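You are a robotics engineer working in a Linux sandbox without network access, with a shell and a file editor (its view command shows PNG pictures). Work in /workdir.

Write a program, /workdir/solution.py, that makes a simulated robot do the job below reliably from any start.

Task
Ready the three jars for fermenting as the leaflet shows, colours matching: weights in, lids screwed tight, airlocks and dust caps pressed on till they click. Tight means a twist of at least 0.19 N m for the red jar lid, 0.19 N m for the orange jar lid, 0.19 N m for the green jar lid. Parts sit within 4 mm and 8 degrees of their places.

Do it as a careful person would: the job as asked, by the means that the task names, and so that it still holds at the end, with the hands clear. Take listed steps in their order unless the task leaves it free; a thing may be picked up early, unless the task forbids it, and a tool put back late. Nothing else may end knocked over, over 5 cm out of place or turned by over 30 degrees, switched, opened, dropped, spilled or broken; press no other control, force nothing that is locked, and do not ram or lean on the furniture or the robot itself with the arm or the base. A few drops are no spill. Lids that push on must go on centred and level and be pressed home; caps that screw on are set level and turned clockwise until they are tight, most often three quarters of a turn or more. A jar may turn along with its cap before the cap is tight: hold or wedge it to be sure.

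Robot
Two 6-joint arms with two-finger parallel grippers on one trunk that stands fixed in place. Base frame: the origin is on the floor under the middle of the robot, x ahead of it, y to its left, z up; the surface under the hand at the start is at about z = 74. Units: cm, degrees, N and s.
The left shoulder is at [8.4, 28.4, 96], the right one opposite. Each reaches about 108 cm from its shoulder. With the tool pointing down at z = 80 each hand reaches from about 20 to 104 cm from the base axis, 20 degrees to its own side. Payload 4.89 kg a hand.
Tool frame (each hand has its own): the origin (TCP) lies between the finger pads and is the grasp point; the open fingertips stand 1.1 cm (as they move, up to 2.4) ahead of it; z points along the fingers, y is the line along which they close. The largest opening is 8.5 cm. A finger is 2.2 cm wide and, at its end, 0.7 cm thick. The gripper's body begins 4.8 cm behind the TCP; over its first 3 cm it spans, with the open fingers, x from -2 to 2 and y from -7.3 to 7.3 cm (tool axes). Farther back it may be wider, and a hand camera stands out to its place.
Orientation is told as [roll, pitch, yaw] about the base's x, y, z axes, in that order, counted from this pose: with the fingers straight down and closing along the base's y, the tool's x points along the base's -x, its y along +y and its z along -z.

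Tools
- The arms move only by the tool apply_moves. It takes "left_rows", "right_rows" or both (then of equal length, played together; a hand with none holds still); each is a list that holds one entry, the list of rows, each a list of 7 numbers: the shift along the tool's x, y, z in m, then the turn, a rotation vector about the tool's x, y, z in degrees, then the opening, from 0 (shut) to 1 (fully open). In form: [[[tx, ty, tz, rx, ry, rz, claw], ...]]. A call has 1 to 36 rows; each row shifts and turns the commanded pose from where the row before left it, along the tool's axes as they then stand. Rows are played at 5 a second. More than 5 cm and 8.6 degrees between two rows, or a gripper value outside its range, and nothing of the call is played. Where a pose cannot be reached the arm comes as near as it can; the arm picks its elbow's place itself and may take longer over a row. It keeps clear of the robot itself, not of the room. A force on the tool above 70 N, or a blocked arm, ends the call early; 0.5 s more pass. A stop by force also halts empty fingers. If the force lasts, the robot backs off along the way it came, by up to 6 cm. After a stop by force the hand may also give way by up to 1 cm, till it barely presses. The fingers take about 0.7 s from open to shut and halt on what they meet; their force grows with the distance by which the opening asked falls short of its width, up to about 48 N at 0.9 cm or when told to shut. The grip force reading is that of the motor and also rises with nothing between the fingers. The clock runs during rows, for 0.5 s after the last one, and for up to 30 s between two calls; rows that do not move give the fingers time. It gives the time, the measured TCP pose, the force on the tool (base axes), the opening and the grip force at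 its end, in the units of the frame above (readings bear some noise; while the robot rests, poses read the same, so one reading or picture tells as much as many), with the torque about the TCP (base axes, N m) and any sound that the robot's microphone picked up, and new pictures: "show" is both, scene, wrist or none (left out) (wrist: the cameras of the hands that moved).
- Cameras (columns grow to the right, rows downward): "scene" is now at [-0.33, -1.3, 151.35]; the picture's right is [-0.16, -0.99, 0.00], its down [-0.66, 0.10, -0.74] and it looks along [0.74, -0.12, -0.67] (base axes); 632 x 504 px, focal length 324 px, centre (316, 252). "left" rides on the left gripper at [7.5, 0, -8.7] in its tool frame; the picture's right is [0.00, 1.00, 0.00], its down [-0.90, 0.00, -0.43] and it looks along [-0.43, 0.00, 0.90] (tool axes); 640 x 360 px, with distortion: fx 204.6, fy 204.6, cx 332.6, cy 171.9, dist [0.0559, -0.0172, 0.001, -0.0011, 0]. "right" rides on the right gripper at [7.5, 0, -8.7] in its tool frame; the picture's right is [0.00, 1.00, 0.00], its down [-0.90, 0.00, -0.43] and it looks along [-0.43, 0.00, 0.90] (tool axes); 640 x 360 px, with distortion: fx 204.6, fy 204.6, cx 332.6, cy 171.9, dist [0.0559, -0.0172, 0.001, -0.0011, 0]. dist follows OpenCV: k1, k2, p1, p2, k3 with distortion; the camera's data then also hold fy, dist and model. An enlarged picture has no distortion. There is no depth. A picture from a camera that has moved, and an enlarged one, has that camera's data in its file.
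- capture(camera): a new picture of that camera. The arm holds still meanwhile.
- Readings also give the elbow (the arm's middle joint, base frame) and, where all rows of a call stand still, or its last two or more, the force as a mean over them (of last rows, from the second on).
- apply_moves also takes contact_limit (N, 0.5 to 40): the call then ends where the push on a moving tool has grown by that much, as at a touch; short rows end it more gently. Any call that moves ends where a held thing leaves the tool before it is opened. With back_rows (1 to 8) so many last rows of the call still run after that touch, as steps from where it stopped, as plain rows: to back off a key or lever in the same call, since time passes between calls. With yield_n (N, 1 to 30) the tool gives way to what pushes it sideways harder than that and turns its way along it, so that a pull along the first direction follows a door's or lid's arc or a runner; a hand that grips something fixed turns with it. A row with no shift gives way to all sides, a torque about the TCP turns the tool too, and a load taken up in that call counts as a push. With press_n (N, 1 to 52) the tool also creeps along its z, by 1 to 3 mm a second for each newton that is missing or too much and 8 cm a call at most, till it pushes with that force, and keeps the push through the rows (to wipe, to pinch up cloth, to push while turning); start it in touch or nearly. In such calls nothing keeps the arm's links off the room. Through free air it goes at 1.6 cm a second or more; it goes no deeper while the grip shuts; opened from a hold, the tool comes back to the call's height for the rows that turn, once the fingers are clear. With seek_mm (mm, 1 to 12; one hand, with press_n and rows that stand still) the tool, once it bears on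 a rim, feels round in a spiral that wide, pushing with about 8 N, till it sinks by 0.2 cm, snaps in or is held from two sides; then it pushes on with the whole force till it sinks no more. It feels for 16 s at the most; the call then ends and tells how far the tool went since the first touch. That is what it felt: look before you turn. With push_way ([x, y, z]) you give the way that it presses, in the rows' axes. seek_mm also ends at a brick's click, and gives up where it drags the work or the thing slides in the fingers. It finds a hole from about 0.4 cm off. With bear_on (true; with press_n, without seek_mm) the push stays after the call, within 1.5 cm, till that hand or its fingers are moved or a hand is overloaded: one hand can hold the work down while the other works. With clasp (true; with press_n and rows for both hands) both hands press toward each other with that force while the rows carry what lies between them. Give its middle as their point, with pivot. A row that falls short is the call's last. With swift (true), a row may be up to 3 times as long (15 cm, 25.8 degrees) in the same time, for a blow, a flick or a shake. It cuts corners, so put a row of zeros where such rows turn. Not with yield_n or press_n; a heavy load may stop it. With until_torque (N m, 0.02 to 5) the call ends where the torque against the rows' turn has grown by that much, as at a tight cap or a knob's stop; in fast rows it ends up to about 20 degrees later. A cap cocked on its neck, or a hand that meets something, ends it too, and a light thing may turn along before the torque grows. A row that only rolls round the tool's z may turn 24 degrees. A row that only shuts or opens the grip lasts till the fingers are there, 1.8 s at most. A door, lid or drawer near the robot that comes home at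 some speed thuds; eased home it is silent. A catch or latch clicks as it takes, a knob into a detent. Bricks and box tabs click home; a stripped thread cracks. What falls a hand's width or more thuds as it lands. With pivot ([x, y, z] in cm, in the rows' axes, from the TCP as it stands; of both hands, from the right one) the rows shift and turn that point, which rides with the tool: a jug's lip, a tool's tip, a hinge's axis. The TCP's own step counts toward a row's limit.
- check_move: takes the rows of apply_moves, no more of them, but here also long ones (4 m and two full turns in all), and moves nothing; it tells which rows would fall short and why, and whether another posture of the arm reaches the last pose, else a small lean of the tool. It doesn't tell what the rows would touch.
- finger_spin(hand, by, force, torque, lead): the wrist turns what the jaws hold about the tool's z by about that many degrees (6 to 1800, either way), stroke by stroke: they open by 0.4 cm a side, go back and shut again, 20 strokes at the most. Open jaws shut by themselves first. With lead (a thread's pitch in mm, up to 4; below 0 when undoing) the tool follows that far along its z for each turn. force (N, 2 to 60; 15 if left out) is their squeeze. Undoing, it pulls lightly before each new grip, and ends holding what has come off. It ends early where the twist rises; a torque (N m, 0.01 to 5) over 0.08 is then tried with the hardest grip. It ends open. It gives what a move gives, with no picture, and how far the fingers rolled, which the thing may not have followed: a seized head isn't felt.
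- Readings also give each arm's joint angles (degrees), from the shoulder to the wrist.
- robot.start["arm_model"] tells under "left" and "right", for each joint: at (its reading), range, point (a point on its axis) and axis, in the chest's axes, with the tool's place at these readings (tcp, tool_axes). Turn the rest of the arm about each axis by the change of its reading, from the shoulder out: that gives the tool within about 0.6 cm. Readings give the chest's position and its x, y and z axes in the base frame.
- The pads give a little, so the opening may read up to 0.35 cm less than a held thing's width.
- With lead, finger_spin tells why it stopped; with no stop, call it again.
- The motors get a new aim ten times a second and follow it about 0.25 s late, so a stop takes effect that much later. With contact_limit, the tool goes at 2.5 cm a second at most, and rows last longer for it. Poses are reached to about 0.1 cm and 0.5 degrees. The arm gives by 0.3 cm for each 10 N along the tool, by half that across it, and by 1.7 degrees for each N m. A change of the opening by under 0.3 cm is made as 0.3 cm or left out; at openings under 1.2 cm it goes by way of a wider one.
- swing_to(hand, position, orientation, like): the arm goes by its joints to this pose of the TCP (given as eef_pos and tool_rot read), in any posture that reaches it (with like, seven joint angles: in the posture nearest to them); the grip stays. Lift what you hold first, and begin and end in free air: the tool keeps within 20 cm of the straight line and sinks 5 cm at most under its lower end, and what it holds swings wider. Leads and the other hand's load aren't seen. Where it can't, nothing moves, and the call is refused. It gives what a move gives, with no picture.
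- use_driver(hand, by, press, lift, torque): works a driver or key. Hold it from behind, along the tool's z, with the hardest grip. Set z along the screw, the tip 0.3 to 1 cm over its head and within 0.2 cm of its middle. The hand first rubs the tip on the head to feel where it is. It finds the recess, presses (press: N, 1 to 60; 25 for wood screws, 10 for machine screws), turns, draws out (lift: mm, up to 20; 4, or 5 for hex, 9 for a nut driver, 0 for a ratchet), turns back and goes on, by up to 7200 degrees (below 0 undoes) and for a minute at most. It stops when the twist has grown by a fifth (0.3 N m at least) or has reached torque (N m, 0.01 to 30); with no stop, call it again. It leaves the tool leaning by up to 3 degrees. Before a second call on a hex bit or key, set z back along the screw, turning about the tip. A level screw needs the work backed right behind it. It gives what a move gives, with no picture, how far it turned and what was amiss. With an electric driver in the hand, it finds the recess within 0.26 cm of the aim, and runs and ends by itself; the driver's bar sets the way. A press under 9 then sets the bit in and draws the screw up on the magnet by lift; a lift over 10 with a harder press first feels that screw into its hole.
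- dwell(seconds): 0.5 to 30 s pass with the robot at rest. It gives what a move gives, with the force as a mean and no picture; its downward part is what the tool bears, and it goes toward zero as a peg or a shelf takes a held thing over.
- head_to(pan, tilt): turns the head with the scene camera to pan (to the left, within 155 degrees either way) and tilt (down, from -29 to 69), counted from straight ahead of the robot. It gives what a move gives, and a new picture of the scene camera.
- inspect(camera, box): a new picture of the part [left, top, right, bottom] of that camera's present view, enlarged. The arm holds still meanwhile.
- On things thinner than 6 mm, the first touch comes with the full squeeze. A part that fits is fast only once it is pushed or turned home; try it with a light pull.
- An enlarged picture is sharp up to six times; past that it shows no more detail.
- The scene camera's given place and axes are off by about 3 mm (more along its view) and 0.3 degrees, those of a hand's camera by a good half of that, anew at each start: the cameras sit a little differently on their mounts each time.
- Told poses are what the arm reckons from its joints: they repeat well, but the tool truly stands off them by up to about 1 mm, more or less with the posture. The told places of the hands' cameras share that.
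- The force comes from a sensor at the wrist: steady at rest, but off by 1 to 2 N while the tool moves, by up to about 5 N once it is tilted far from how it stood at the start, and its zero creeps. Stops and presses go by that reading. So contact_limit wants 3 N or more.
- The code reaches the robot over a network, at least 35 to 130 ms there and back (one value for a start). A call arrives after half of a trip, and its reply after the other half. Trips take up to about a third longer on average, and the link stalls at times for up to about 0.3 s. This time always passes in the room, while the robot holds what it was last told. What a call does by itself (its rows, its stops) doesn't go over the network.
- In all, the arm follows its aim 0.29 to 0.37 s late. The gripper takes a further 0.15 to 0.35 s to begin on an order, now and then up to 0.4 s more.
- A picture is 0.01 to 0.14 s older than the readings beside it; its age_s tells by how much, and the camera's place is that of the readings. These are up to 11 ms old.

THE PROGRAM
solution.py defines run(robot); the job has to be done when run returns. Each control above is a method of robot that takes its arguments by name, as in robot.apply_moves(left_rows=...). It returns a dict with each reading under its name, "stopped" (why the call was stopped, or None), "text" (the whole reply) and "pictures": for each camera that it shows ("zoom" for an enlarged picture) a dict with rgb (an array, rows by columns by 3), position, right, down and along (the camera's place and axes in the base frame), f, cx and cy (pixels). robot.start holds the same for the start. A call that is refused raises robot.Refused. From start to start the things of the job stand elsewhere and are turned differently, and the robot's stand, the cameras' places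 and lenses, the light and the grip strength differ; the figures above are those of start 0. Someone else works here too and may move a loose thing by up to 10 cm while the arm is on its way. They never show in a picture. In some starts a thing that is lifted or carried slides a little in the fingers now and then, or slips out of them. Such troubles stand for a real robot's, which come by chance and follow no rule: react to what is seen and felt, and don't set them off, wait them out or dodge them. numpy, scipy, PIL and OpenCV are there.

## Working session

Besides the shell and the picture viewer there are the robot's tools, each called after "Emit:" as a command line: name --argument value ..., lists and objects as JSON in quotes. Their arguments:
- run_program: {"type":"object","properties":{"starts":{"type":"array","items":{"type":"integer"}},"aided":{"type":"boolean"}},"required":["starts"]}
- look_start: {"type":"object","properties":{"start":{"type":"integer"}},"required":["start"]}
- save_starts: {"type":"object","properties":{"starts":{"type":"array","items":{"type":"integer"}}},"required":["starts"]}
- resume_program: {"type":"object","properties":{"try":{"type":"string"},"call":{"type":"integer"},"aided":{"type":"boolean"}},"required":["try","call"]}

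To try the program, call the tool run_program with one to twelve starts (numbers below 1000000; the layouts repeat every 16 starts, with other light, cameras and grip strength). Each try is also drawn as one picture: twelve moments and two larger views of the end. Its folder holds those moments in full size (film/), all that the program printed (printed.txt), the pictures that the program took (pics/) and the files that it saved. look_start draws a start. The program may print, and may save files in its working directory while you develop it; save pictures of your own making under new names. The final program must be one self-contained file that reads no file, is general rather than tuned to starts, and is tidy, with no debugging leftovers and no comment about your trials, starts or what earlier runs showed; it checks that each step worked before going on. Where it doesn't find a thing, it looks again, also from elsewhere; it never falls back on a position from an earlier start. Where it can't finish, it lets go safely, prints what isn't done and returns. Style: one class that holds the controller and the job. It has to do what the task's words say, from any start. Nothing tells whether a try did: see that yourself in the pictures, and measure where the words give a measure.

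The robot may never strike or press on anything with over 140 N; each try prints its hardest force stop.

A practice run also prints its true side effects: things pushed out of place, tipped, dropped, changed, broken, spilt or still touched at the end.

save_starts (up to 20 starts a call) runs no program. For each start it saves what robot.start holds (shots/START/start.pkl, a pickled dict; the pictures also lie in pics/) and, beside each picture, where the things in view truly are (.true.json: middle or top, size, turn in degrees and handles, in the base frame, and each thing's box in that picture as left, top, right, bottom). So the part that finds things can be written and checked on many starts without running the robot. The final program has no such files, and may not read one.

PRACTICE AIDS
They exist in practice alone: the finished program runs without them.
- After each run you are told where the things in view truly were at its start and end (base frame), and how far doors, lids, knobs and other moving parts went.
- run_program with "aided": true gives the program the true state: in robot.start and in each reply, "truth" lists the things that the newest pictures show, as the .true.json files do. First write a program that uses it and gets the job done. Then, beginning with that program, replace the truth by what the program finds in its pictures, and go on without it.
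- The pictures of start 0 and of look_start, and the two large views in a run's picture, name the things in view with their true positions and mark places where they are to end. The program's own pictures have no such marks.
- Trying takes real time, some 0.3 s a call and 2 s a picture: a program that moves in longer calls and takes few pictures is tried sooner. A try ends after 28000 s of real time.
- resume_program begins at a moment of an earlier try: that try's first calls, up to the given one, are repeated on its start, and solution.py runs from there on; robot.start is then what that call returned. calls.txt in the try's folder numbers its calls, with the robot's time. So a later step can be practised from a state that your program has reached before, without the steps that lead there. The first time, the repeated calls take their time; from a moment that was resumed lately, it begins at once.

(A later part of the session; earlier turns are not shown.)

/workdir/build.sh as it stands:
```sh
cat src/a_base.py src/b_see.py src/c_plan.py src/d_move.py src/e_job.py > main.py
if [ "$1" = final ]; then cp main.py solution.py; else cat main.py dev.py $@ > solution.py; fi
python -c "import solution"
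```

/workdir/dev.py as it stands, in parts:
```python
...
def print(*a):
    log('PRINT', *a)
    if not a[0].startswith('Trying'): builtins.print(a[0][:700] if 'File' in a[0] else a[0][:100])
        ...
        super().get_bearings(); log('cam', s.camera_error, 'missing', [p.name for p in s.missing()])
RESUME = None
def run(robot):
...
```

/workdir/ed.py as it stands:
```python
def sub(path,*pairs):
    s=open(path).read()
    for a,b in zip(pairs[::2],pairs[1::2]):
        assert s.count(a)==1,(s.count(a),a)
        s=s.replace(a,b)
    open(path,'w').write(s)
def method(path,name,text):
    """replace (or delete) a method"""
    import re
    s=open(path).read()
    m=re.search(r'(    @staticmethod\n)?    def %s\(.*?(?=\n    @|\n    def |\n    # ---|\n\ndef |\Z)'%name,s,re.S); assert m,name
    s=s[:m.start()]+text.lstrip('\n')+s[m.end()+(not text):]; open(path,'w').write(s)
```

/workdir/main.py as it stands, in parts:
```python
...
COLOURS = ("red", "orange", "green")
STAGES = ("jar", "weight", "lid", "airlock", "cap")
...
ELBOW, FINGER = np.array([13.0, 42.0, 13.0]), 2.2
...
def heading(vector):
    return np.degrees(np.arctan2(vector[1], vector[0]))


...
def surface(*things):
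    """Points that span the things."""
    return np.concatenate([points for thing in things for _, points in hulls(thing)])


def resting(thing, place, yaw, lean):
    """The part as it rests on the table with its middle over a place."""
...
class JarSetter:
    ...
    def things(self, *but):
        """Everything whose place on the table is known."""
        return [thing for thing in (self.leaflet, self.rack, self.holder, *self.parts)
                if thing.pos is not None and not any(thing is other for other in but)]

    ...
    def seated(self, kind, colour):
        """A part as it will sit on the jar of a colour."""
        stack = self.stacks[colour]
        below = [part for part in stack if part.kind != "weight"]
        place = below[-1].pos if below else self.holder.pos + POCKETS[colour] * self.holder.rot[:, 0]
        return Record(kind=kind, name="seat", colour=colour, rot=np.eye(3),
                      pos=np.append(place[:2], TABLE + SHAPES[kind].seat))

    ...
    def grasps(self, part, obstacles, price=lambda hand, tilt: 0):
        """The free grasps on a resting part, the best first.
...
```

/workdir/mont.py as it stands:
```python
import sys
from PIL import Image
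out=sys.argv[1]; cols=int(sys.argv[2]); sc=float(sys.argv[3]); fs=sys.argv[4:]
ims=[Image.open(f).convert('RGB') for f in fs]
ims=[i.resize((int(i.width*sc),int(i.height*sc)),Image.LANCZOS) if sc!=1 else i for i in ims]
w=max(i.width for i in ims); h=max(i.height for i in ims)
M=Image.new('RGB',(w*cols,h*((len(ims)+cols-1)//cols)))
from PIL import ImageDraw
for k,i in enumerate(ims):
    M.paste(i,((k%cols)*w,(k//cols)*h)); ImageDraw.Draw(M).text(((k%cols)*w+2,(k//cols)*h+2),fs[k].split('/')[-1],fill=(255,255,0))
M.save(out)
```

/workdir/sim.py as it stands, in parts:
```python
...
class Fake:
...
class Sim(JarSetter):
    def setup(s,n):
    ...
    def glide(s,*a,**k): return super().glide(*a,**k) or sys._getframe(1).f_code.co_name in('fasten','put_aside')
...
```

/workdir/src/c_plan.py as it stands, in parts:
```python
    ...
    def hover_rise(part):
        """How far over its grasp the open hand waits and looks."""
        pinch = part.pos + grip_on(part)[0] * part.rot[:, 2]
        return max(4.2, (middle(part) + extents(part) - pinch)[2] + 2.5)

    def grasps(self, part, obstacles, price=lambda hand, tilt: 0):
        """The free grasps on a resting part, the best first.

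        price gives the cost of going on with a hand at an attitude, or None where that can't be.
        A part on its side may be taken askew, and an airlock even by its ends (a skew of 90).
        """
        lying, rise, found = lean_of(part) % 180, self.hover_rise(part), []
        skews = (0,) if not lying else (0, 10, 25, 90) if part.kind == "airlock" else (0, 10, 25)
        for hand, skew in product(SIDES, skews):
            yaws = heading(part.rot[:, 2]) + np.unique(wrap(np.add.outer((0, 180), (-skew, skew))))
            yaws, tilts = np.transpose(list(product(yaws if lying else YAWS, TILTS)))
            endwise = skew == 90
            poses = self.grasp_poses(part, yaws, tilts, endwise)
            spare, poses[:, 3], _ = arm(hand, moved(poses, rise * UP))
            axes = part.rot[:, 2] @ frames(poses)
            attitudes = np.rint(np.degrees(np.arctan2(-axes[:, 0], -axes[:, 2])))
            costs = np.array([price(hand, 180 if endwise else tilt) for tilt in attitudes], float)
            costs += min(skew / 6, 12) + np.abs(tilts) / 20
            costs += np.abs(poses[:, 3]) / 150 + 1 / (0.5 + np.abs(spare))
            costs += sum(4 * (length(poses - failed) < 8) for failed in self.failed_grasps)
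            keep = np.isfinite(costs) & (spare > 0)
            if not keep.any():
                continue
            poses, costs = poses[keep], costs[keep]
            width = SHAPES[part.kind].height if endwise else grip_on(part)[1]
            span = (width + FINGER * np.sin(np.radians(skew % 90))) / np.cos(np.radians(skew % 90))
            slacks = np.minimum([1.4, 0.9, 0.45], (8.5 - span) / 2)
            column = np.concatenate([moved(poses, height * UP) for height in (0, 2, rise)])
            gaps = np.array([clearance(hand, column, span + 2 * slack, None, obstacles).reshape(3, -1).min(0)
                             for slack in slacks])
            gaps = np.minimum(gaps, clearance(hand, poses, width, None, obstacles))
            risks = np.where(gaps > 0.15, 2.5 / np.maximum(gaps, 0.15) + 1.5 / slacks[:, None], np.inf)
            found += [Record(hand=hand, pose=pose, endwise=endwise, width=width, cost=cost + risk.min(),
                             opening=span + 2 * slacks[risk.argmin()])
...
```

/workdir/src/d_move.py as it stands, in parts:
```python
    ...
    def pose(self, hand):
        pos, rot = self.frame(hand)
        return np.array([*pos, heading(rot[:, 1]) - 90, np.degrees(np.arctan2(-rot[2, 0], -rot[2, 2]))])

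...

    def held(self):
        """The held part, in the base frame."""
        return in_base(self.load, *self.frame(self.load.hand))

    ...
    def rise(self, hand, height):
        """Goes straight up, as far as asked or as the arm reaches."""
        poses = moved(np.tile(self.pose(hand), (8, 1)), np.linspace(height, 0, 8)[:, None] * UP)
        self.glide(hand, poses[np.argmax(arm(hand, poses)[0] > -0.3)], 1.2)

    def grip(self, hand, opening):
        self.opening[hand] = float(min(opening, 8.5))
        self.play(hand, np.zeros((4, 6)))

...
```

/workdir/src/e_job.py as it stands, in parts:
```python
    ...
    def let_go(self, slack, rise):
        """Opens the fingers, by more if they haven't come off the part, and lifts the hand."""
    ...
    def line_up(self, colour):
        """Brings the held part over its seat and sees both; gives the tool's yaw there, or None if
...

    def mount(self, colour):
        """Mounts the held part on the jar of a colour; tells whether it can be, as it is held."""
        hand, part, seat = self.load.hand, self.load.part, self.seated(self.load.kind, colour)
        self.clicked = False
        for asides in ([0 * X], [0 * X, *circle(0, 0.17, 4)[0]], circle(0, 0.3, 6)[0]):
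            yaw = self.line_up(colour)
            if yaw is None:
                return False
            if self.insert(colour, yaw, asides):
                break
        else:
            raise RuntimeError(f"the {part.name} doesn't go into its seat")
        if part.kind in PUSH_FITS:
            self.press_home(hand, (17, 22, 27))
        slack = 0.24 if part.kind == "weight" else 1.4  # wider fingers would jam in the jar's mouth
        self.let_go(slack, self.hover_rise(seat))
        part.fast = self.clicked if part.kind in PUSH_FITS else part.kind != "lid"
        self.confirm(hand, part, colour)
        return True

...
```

```bash
cd /workdir && python mont.py v/m147.png 3 0.8 $(ls runs/033_start147/pics/*zoom.png | tail -64 | head -12); sed -n 235,262p runs/033_start147/calls.txt | tr '\n' ';'
```

```text
235 450.0 s inspect;236 451.0 s apply_moves;237 453.3 s apply_moves;238 453.3 s inspect;239 455.1 s apply_moves;240 456.5 s apply_moves;241 462.9 s apply_moves;242 462.9 s inspect;243 464.2 s apply_moves;244 467.1 s apply_moves;245 468.6 s apply_moves;246 470.1 s apply_moves;247 471.5 s apply_moves;248 473.0 s apply_moves;249 474.2 s apply_moves;250 476.1 s apply_moves;251 477.8 s apply_moves;252 477.8 s inspect;253 482.0 s apply_moves;254 482.1 s inspect;255 486.6 s apply_moves;256 486.7 s inspect;257 486.8 s inspect;258 486.8 s inspect;259 491.3 s apply_moves;260 491.4 s inspect;261 495.8 s apply_moves;262 495.9 s inspect;
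```

View /workdir/v/m147.png

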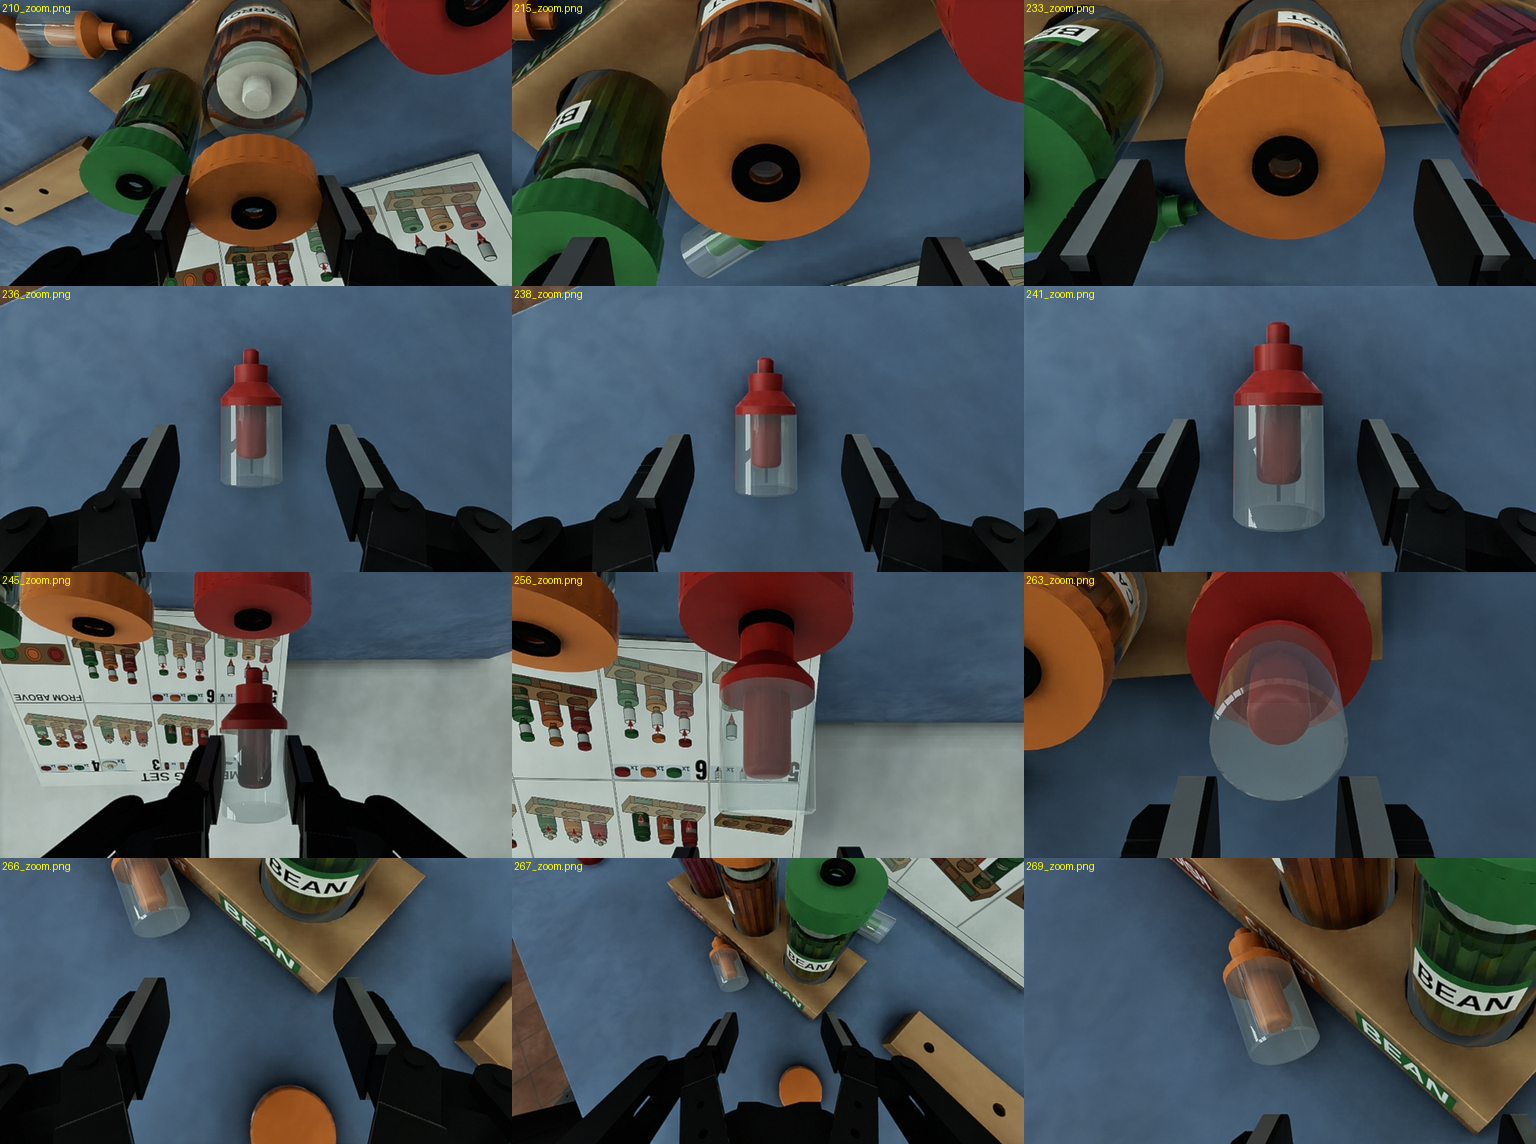

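```bash
cd /workdir && cat mc.py; cat sim.py | head -80
```

```text
"""python mc.py REPS layouts... : disturb each part at its first take (fork), count failures"""
import sys,os,io,contextlib
from sim import *
class MC(Sim):
    child=None
    def take(s,p,g):
        if s.child is None and p.name not in s.seen:
            s.seen.add(p.name)
            for rep in range(REPS):
                rng=np.random.default_rng([s.n,rep,[q.name for q in s.parts].index(p.name)])
                for _ in range(200):
                    d=rng.uniform(5,10)*turn(UP,rng.uniform(0,360))@X; r=resting(p,middle(p)+d,heading(p.rot[:,2]),90*(p.kind=='airlock'))
                    if s.stretch(middle(r))<105 and s.on_table(middle(r),6) and min(distance(o,load_balls(r)[:,:3]).min() for o in s.things(p))>.8: break
                sys.stdout.flush(); pid=os.fork()
                if pid==0:
                    s.child=p; s.was=middle(p); p.pos,p.rot=r.pos,r.rot; s.to=middle(p); s.n0=len(s.log); raise RuntimeError('moved')
                s.tot+=1; s.bad+=os.waitpid(pid,0)[1]!=0
        super().take(p,g)
        if s.child is p and g.direct: os._exit(0)
REPS=int(sys.argv[1]); tot=bad=0
for n in map(int,sys.argv[2:]):
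    J=MC(Fake()); J.setup(n); J.seen=set(); J.n=n; J.tot=J.bad=0; out=io.StringIO()
    with contextlib.redirect_stdout(out):
        try: J.run()
        except Exception: print(traceback.format_exc()[-300:])
    if J.child:
        p=J.child; print(' ',n,p.name,J.was[:2],'->',J.to[:2],f'axis{heading(p.rot[:,2]):.0f} st{J.stretch(J.to):.0f} holder',J.holder.pos[:2],[len(x) for x in J.stacks.values()],out.getvalue().strip().split('\n')[-1][11:55],flush=True); os._exit(1)
    tot+=J.tot; bad+=J.bad
    if sum(map(len,J.stacks.values()))<15: print(n,'BASE FAIL')
print('bad',bad,'of',tot)
"""offline planning test: python sim.py layouts... (>=16: random layouts)"""
import sys,time,pickle,traceback
from main import *
from u import truth
np.set_printoptions(precision=1,suppress=True,linewidth=200)
import os; TUMBLE=os.environ.get('TUMBLE')
class Refused(Exception): pass
class Fake:
    Refused=Refused
    def __init__(s):
        s.p={h:PARKED[h][:3].copy() for h in SIDES}; s.R={h:DOWNWARD.copy() for h in SIDES}; s.w={h:8.5 for h in SIDES}; s.t=0; s.calls=0; s.floor=0; s.start=s.read()
    def read(s):
        d={'stopped':None,'text':''}
        for h in SIDES: d.update({h+'_eef_pos':s.p[h].copy(),h+'_tool_rot':Rotation.from_matrix(s.R[h]@DOWNWARD).as_euler('xyz',degrees=True),h+'_width':s.w[h]})
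        return d
    def apply_moves(s,**k):
        s.calls+=1
        for h in SIDES:
            for r in k.get(h+'_rows',[[]])[0]:
                assert length(np.array(r[:3]))<=.05 and length(np.array(r[3:6]))<=8.6,r
                s.p[h]+=s.R[h]@r[:3]*100; s.R[h]=s.R[h]@turn(np.array(r[3:6]),1); s.w[h]=max(r[6]*8.5,s.floor); s.t+=.2
        s.t+=.6; return s.read()
def layout(n):
    if n<16:
        T=truth(n); L={}
        h=[t for t in T if 'holder' in t['name']][0]; L['holder']=(h['centre'],h['yaw'])
        L['rack']=([90.3,{0:-43.6,11:-25.4,6:-34.2}.get(n,h['centre'][1]-30.3)],-90); L['leaf']=({0:104.3,2:102.5,6:103,7:103.5}.get(n,107),h['centre'][1]-5)
        ws=iter(('first','second','third'))
        for t in T:
            m=t['name'].replace('radish','red').replace('carrot','orange').replace('bean','green').replace('jar lid','lid').replace('dust ','')
            if 'weight' in m: m=next(ws)+' weight'
            L[m]=(t['centre'],t['yaw'],t['tilt'])
        return L
    g=np.random.default_rng(n); hy=g.uniform(-24,5)
    return dict(holder=([g.uniform(80,92),hy],g.choice([-90+g.uniform(-6,6),g.uniform(-180,180)])),rack=([90.3,hy-30.3],-90),leaf=(g.uniform(106,109),hy-5),g=g)
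class Sim(JarSetter):
    def setup(s,n):
        L=layout(n); s.log=[]
        s.table=Record(kind='table',pos=np.array([94,L['holder'][0][1]-6,71.]),rot=np.eye(3),size=np.array([73,129.,3]))
        s.leaflet=Record(kind='leaflet',name='leaflet',pos=np.array([L['leaf'][0]+8,L['leaf'][1],74]),rot=np.eye(3),size=np.array([16,44,28.]))
        for t in(s.holder,s.rack): t.pos=np.array([*L[t.name][0][:2],74.]); t.rot=turn(UP,L[t.name][1])
        for p in s.parts:
            if p.name in L:
                c,y,t=L[p.name]; r=resting(p,np.array(c),y,90*round(t/90)); r.pos[2]+=.7*(p.kind=='airlock' and t<45)
            else:
                g=L.get('g') or np.random.default_rng(0); hy=s.holder.pos[1]
                lo,hi={'jar':(-5,50),'weight':(-12,45),'lid':(-55,8),'airlock':(-48,0),'cap':(-35,30)}[p.kind]
                while True:
                    r=resting(p,np.array([g.uniform(65,106),hy+g.uniform(lo,hi)]),g.uniform(0,360),90*(p.kind=='airlock'))
                    if s.stretch(r.pos)<104 and min(distance(o,load_balls(r)[:,:3]).min() for o in s.things())>1.3: break
            if TUMBLE and p.kind!='airlock' and p.name.split()[0] in('red','first'):
                g=np.random.default_rng(n); t=resting(p,middle(r),g.uniform(0,360),g.choice(list(SHAPES[p.kind].grips)[1:]))
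                if min(distance(o,load_balls(t)[:,:3]).min() for o in s.things())>.5: r=t
            p.pos,p.rot=r.pos,r.rot
    def get_bearings(s): pass
    def recover(s):
        for h in SIDES: s.park(h)
    def look_over(s,p):
        l=np.degrees(np.arccos(p.rot[2,2])); r=resting(p,middle(p),heading(p.rot[:,2]),0 if l<65 else lean_of(p)); p.pos,p.rot=r.pos,r.rot; s.log[-1]+=f'~{l:.0f}'
    def look(s,*a): return Record(eye=np.array([0,0,150.]))
    def watch(s,*a): return s.look()
    def showing(s,*a): return np.zeros(1)
    def refind(s,*a): return True
    def find_seat(s,*a): return True
    def check_load(s,*a): return False
    def fit(s,v,t,*a): return t,1
    def share_of(s,*a): return 1
    def screw_down(s,h,l): l.fast=True
    def glide(s,*a,**k): return super().glide(*a,**k) or sys._getframe(1).f_code.co_name in('fasten','put_aside')
    def press_home(s,h,f): s.clicked=f[-1]>40
    def take(s,p,g):
        s.robot.floor=g.width; s.log.append(f"{p.name[0]}{p.kind[0].upper()}:{g.hand[0]}{g.pose[4]:.0f}{'E'*int(g.endwise)}({g.cost:.0f})"); super().take(p,g)
    def put_aside(s,c):
        p=s.load.part; super().put_aside(c); s.log[-1]+=f'>[{p.pos[0]:.0f},{p.pos[1]:.0f}]'
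    def holder_carry(s,g):
        r=super().holder_carry(g); s.robot.floor=WEB; s.log.append(f'HOLDER{r[0]} {length(g.pos-s.holder.pos):.1f}cm {wrap(heading(g.rot[:,0])-heading(s.holder.rot[:,0])):.0f}deg'); return r
if __name__=='__main__':
  brief=sys.argv[1]=='-b'
  for n in map(int,sys.argv[1+brief:]):
    J=Sim(Fake()); J.setup(n); t=time.time()
```

```bash
cd /workdir
cat > t26.py <<'EOF'
"""map of parts lying against the holder: which have a grasp"""
import sys
from sim import *
J=Sim(Fake()); J.setup(int(sys.argv[1])); kind=sys.argv[2]; gap=float(sys.argv[3])
p=[q for q in J.parts if q.kind==kind][1]
for q in J.parts: q.pos=None
for k in STAGES[:STAGES.index(kind)+1]:
    for c,q in zip(COLOURS,[q for q in J.parts if q.kind==k]):
        if q is not p:
            s=J.seated(k,c); q.pos,q.rot,q.stack=s.pos,s.rot,c; J.stacks[c].append(q)
H=J.holder; bad=tot=0
for side in (-1,1):
    n=H.rot[:,1]*np.sign(H.rot[0,1])*side
    for u in (-12,-8.5,-4,0,4,8.5,12):
        row=''
        for a in (range(0,360,10) if kind=='airlock' else [0]):
            r=resting(p,H.pos+u*H.rot[:,0],heading(H.rot[:,0])+a,90*(kind=='airlock'))
            r.pos=r.pos+n*(4.2+gap-((surface(r)-H.pos)@n).min())
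            p.pos,p.rot=r.pos,r.rot
            g=J.grasps(p,J.things(p))
            row+='.' if not g else 'E' if g[0].endwise else 'c'; bad+=not g; tot+=1
        print('front' if side<0 else 'back ',f'{u:5}',row)
print(bad,tot)
EOF
python t26.py 3 airlock 0
```

```text
front   -12 EEEccccccccccccEEEEccccccccccccccEEE
front  -8.5 EE..ccccccccccc..EE...ccccccccccc...
front    -4 EE..ccccccccccc..EE...ccccccccccc...
front     0 EE..ccccccccccc..EE...ccccccccccc...
front     4 EE..ccccccccccc..EE...ccccccccccc...
front   8.5 EE..ccccccccccc..EE...ccccccccccc...
front    12 EEEEccccccccccccEEEEEEcccccccccccccc
back    -12 .........c..........................
back   -8.5 ....................................
back     -4 ....c...............................
back      0 ....cc.......cc.....................
back      4 .....ccc...cccc.....................
back    8.5 ....ccccccccccc.....................
back     12 ....ccccccccccc.....E.....c.cccc....
261 504
```

```bash
cd /workdir && export OMP_NUM_THREADS=1 OPENBLAS_NUM_THREADS=1; (timeout 560 python mc.py 2 0 1 2 3 4 5 6 7 > o1.txt 2>&1 &) ; timeout 560 python mc.py 2 8 9 10 11 12 13 14 15 > o2.txt 2>&1; sleep 5; cat o1.txt o2.txt
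```

```text
  1 second weight [98.1 -1.8] -> [92.7 -3.8] axis0 st95 holder [ 85.3 -11.2] [1, 2, 2] no hand can get at the second weight. Not do
  1 orange lid [ 99.2 -11.6] -> [ 93.3 -13.6] axis0 st92 holder [ 85.3 -11.2] [3, 2, 3] no hand can get at the orange lid. Not done:
  5 first weight [97.6 -2.9] -> [93.4 -7.9] axis0 st94 holder [ 86.3 -16.3] [1, 2, 2] no hand can get at the first weight. Not don
  5 green cap [ 95.8 -27.6] -> [ 95.2 -18.9] axis0 st92 holder [ 86.3 -16.3] [5, 5, 4] no hand can get at the green cap. Not done: 
bad 4 of 240
  8 second weight [98.4  8.1] -> [93.9 -0.4] axis0 st97 holder [86.4 -4.8] [2, 1, 2] no hand can get at the second weight. Not do
  9 green airlock [ 95.1 -23.7] -> [ 90.3 -28.4] axis83 st85 holder [ 83.2 -23.9] [4, 4, 3] no hand can get at the green airlock. Not do
bad 2 of 240
```

```bash
cd /workdir && PYTHONPATH=. python - <<'EOF'
from ed import *
sub('src/c_plan.py',
"A part on its side may be taken askew, and an airlock even by its ends (a skew of 90).",
"A part on its side may be taken askew, and an airlock even by its ends (a skew near 90).",
"(0, 10, 25, 90) if part.kind","(0, 10, 25, 70, 90) if part.kind",
"            endwise = skew == 90\n","            endwise, slant = skew > 45, np.radians(min(skew, 90 - skew))\n",
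"span = (width + FINGER * np.sin(np.radians(skew % 90))) / np.cos(np.radians(skew % 90))",
"span = (width + FINGER * np.sin(slant)) / np.cos(slant)")
EOF
./build.sh && python t26.py 3 airlock 0; python t26.py 10 airlock 0 | head -7;  python t26.py 0 airlock 0
```

```text
front   -12 EEEccccccccccccEEEEccccccccccccccEEE
front  -8.5 EEEEcccccccccccEEEE.E.ccccccccccc.E.
front    -4 EEEEcccccccccccEEEE.EEcccccccccccEE.
front     0 EEEEcccccccccccEEEE.E.ccccccccccc.E.
front     4 EEEEcccccccccccEEEE.EEcccccccccccEE.
front   8.5 EEEEcccccccccccEEEE.E.ccccccccccc.E.
front    12 EEEEccccccccccccEEEEEEcccccccccccccc
back    -12 .........c..........................
back   -8.5 ....................................
back     -4 ....c...............................
back      0 ....cc.......cc.....................
back      4 .....ccc...cccc.....................
back    8.5 ....ccccccccccc.....................
back     12 ....ccccccccccc.....E.EE..c.cccc....
225 504
front   -12 EEEccccccccccccEEEEccccccccccccccEEE
front  -8.5 EEEEcccccccccccEEEE.E.ccccccccccc.E.
front    -4 EEEEcccccccccccEEEE.EEcccccccccccEE.
front     0 EEEEcccccccccccEEEE.E.ccccccccccc.E.
front     4 EEEEcccccccccccEEEE.EEcccccccccccEE.
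front   8.5 EEEEcccccccccccEEEE.E.ccccccccccc.E.
front    12 EEEEccccccccccccEEEEEEcccccccccccccc
front   -12 EEEEccccccccccccccEEEEccccccccccccEE
front  -8.5 E.E.ccccccccccc.E.EEEEcccccccccccEEE
front    -4 E.EEcccccccccccEE.EEEEcccccccccccEEE
front     0 E.E.ccccccccccc.E.EEEEcccccccccccEEE
front     4 E.EEcccccccccccEE.EEEEcccccccccccEEE
front   8.5 E.E..cccccccccc.E.EEEEcccccccccccEEE
front    12 EEEE.ccccccccccEEEEEEEEccccccccccEEE
back    -12 EEEccccccccccccEEEEccccccccccccccEEE
back   -8.5 EEEEcccccccccccEEEE.E.ccccccccccc.E.
back     -4 EEEEcccccccccccEEEE.EEcccccccccccEE.
back      0 EEEEcccccccccccEEEE.E.ccccccccccc.E.
back      4 EEEEcccccccccccEEEE.EEcccccccccccEE.
back    8.5 EEEEcccccccccccEEEE.E.ccccccccccc.E.
back     12 EEEEcccccccccccEEEEEEEcccccccccccEEE
34 504
```

```bash
cd /workdir && PYTHONPATH=. python - <<'EOF'
from ed import *
sub('src/c_plan.py',"(0, 10, 25, 70, 90) if part.kind == \"airlock\" else (0, 10, 25)","(0, 10, 25) + (70, 80, 90) * (part.kind == \"airlock\")")
sub('src/d_move.py','''    def held(self):''','''    def burden(self, hand):
        """The weight that a tool bears, as its sensor reads it."""
        return -self.state[hand + "_ft_force"][2]

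    def held(self):''')
sub('src/e_job.py','''    def mount(self, colour):''','''    def leave_weight(self, idle):
        """Lets go of a weight in a jar's mouth, where the fingers have little room. If they jam there,
        so that the tool bears more than its idle reading, the jar is set back and they open afresh."""
        load, hand = self.load, self.load.hand
        seated = self.pose(hand)
        for slack in (0.24, 0.24, 0.18, 0.18, 0.12):
            self.let_go(slack, 1)
            if self.burden(hand) < idle + 1.7:
                return self.rise(hand, 3.2)
            self.glide(hand, seated, 0.2)
            self.grip(hand, 0)
            self.load = load
        self.rise(hand, 5)
        raise RuntimeError("the fingers jam in the jar's mouth")

    def mount(self, colour):''',
'''            yaw = self.line_up(colour)
            if yaw is None:''','''            yaw, idle = self.line_up(colour), self.burden(hand)
            if yaw is None:''',
'''        slack = 0.24 if part.kind == "weight" else 1.4  # wider fingers would jam in the jar's mouth
        self.let_go(slack, self.hover_rise(seat))
''','''        if part.kind == "weight":
            self.leave_weight(idle)
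        else:
            self.let_go(1.4, self.hover_rise(seat))
''')
sub('sim.py',"h+'_width':s.w[h]","h+'_width':s.w[h],h+'_ft_force':[0,0,0]")
EOF
./build.sh && python t26.py 3 airlock 0 | head -7; grep -n "ADVANCE\|TAKE" runs/037_start147/log.txt | tail -16 | cut -c1-150
```

```text
front   -12 EEEccccccccccccEEEEccccccccccccccEEE
front  -8.5 EEEEcccccccccccEEEEEE.ccccccccccc.EE
front    -4 EEEEcccccccccccEEEEEEEcccccccccccEEE
front     0 EEEEcccccccccccEEEEEE.ccccccccccc.EE
front     4 EEEEcccccccccccEEEEEEEcccccccccccEEE
front   8.5 EEEEcccccccccccEEEEEE.ccccccccccc.EE
front    12 EEEEccccccccccccEEEEEEcccccccccccccc
225:TAKE orange lid [ 95.88 -68.33  74.95] right [ 95.54 -68.33  76.35   0.    15.  ] open 8.5 cost 6.2 direct True
247:ADVANCE lid call 174
264:ADVANCE airlock call 190
265:TAKE red airlock [ 73.68 -64.95  75.6 ] right [ 75.3  -65.69  76.69 -24.63 -30.  ] open 6.0 cost 6.3 direct True
293:ADVANCE airlock call 211
301:ADVANCE airlock call 218
302:TAKE orange airlock [ 80.68 -30.66  75.6 ] right [  79.5   -32.31   76.49 -131.06  -45.  ] open 6.4 cost 10.6 direct True
328:ADVANCE airlock call 237
336:ADVANCE airlock call 244
337:TAKE green airlock [ 97.49 -27.79  75.6 ] right [  97.63  -29.52   76.69 -101.58  -30.  ] open 6.3 cost 14.4 direct True
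363:ADVANCE cap call 263
364:TAKE green cap [ 66.02 -36.87  74.7 ] right [ 66.02 -36.87  76.58   0.     0.  ] open 6.7 cost 3.2 direct True
388:ADVANCE cap call 280
389:TAKE orange cap [ 78.23 -36.8   74.7 ] right [ 78.23 -36.8   76.58  -0.     0.  ] open 6.7 cost 3.4 direct True
415:ADVANCE cap call 299
416:TAKE red cap [75.22 11.   74.7 ] right [75.22 11.   76.58 -0.    0.  ] open 6.7 cost 4.0 direct True
```

```bash
cd /workdir && cat > mkresume.py <<'EOF'
"""python mkresume.py RUN MARK > e18.py"""
import sys,pickle
fits,marks=pickle.load(open(f'runs/{sys.argv[1]}/fits.pkl','rb'))
me,scene=marks[int(sys.argv[2])]
print('RESUME =',repr(pickle.dumps((me,scene,None))))
EOF
python mkresume.py 037_start147 218 > e18.py && ./build.sh e18.py
```

```text
(no output)
```

Emit:
resume_program --try "033_start147" --call 254 --aided true

```text
start 147: the program ran to its end; ended at 1378 s after 346 calls; force stops 0; side effects: none; picture: runs/038_start147/film.png
truly, at the start (base frame, cm): jar holder middle [86.7, -19.6, 75.4], turned -85.0 degrees; radish jar middle [105.6, 12.5, 79.2], turned 159.0 degrees; pickling weight middle [65.1, -23.8, 75.1], turned 93.0 degrees; carrot jar middle [89.8, 22.4, 79.2], turned -71.0 degrees; pickling weight middle [63.8, -10.2, 75.1], turned -179.0 degrees; bean jar middle [74.2, -20.7, 79.2], turned -44.0 degrees; pickling weight middle [82.5, 7.7, 75.1], turned -165.0 degrees; red jar lid middle [82.0, -55.8, 74.9], turned -15.0 degrees; red airlock middle [73.2, -64.8, 75.6], turned -25.0 degrees; red dust cap middle [75.5, 11.4, 74.7], turned -94.0 degrees; orange jar lid middle [95.6, -68.3, 74.9], turned -22.0 degrees; orange airlock middle [80.6, -30.6, 75.6], turned -121.0 degrees; orange dust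 cap middle [78.1, -36.7, 74.7], turned -1.0 degrees; green jar lid middle [98.1, -40.4, 74.9], turned -171.0 degrees; green airlock middle [97.5, -27.8, 75.6], turned -78.0 degrees; green dust cap middle [65.8, -36.7, 74.7], turned 157.0 degrees
truly, at the end (base frame, cm): jar holder middle [86.8, -19.6, 75.4], turned -85.0 degrees; radish jar middle [86.3, -10.9, 80.0], turned 99.0 degrees; pickling weight middle [89.9, -25.2, 83.6], turned 48.0 degrees; carrot jar middle [87.0, -19.4, 80.0], turned -131.0 degrees; pickling weight middle [87.0, -19.4, 83.5], turned 166.0 degrees; bean jar middle [88.8, -26.5, 80.6], turned -59.0 degrees; pickling weight middle [86.3, -11.0, 83.5], turned 150.0 degrees; red jar lid middle [86.3, -10.9, 85.0], turned -57.0 degrees; red airlock middle [86.3, -10.9, 88.5], turned 180.0 degrees; red dust cap middle [75.5, 11.4, 74.7], turned -94.0 degrees; orange jar lid middle [87.0, -19.4, 85.0], turned -154.0 degrees; orange airlock middle [87.0, -19.4, 88.5], turned -11.0 degrees; orange dust cap middle [78.1, -36.7, 74.7], turned -1.0 degrees; green jar lid middle [90.2, -24.8, 85.0], turned 38.0 degrees; green airlock middle [91.3, -23.6, 88.1], turned 172.0 degrees; green dust cap middle [65.8, -36.7, 74.7], turned 157.0 degrees
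Giving up: one airlock is nowhere to be seen. Not done: red cap, orange cap, green cap, green airloc
real 780s cpu 27s mishaps 3 slips 0 {'red': 'jwla', 'orange': 'jwla', 'green': 'jwl'}
```

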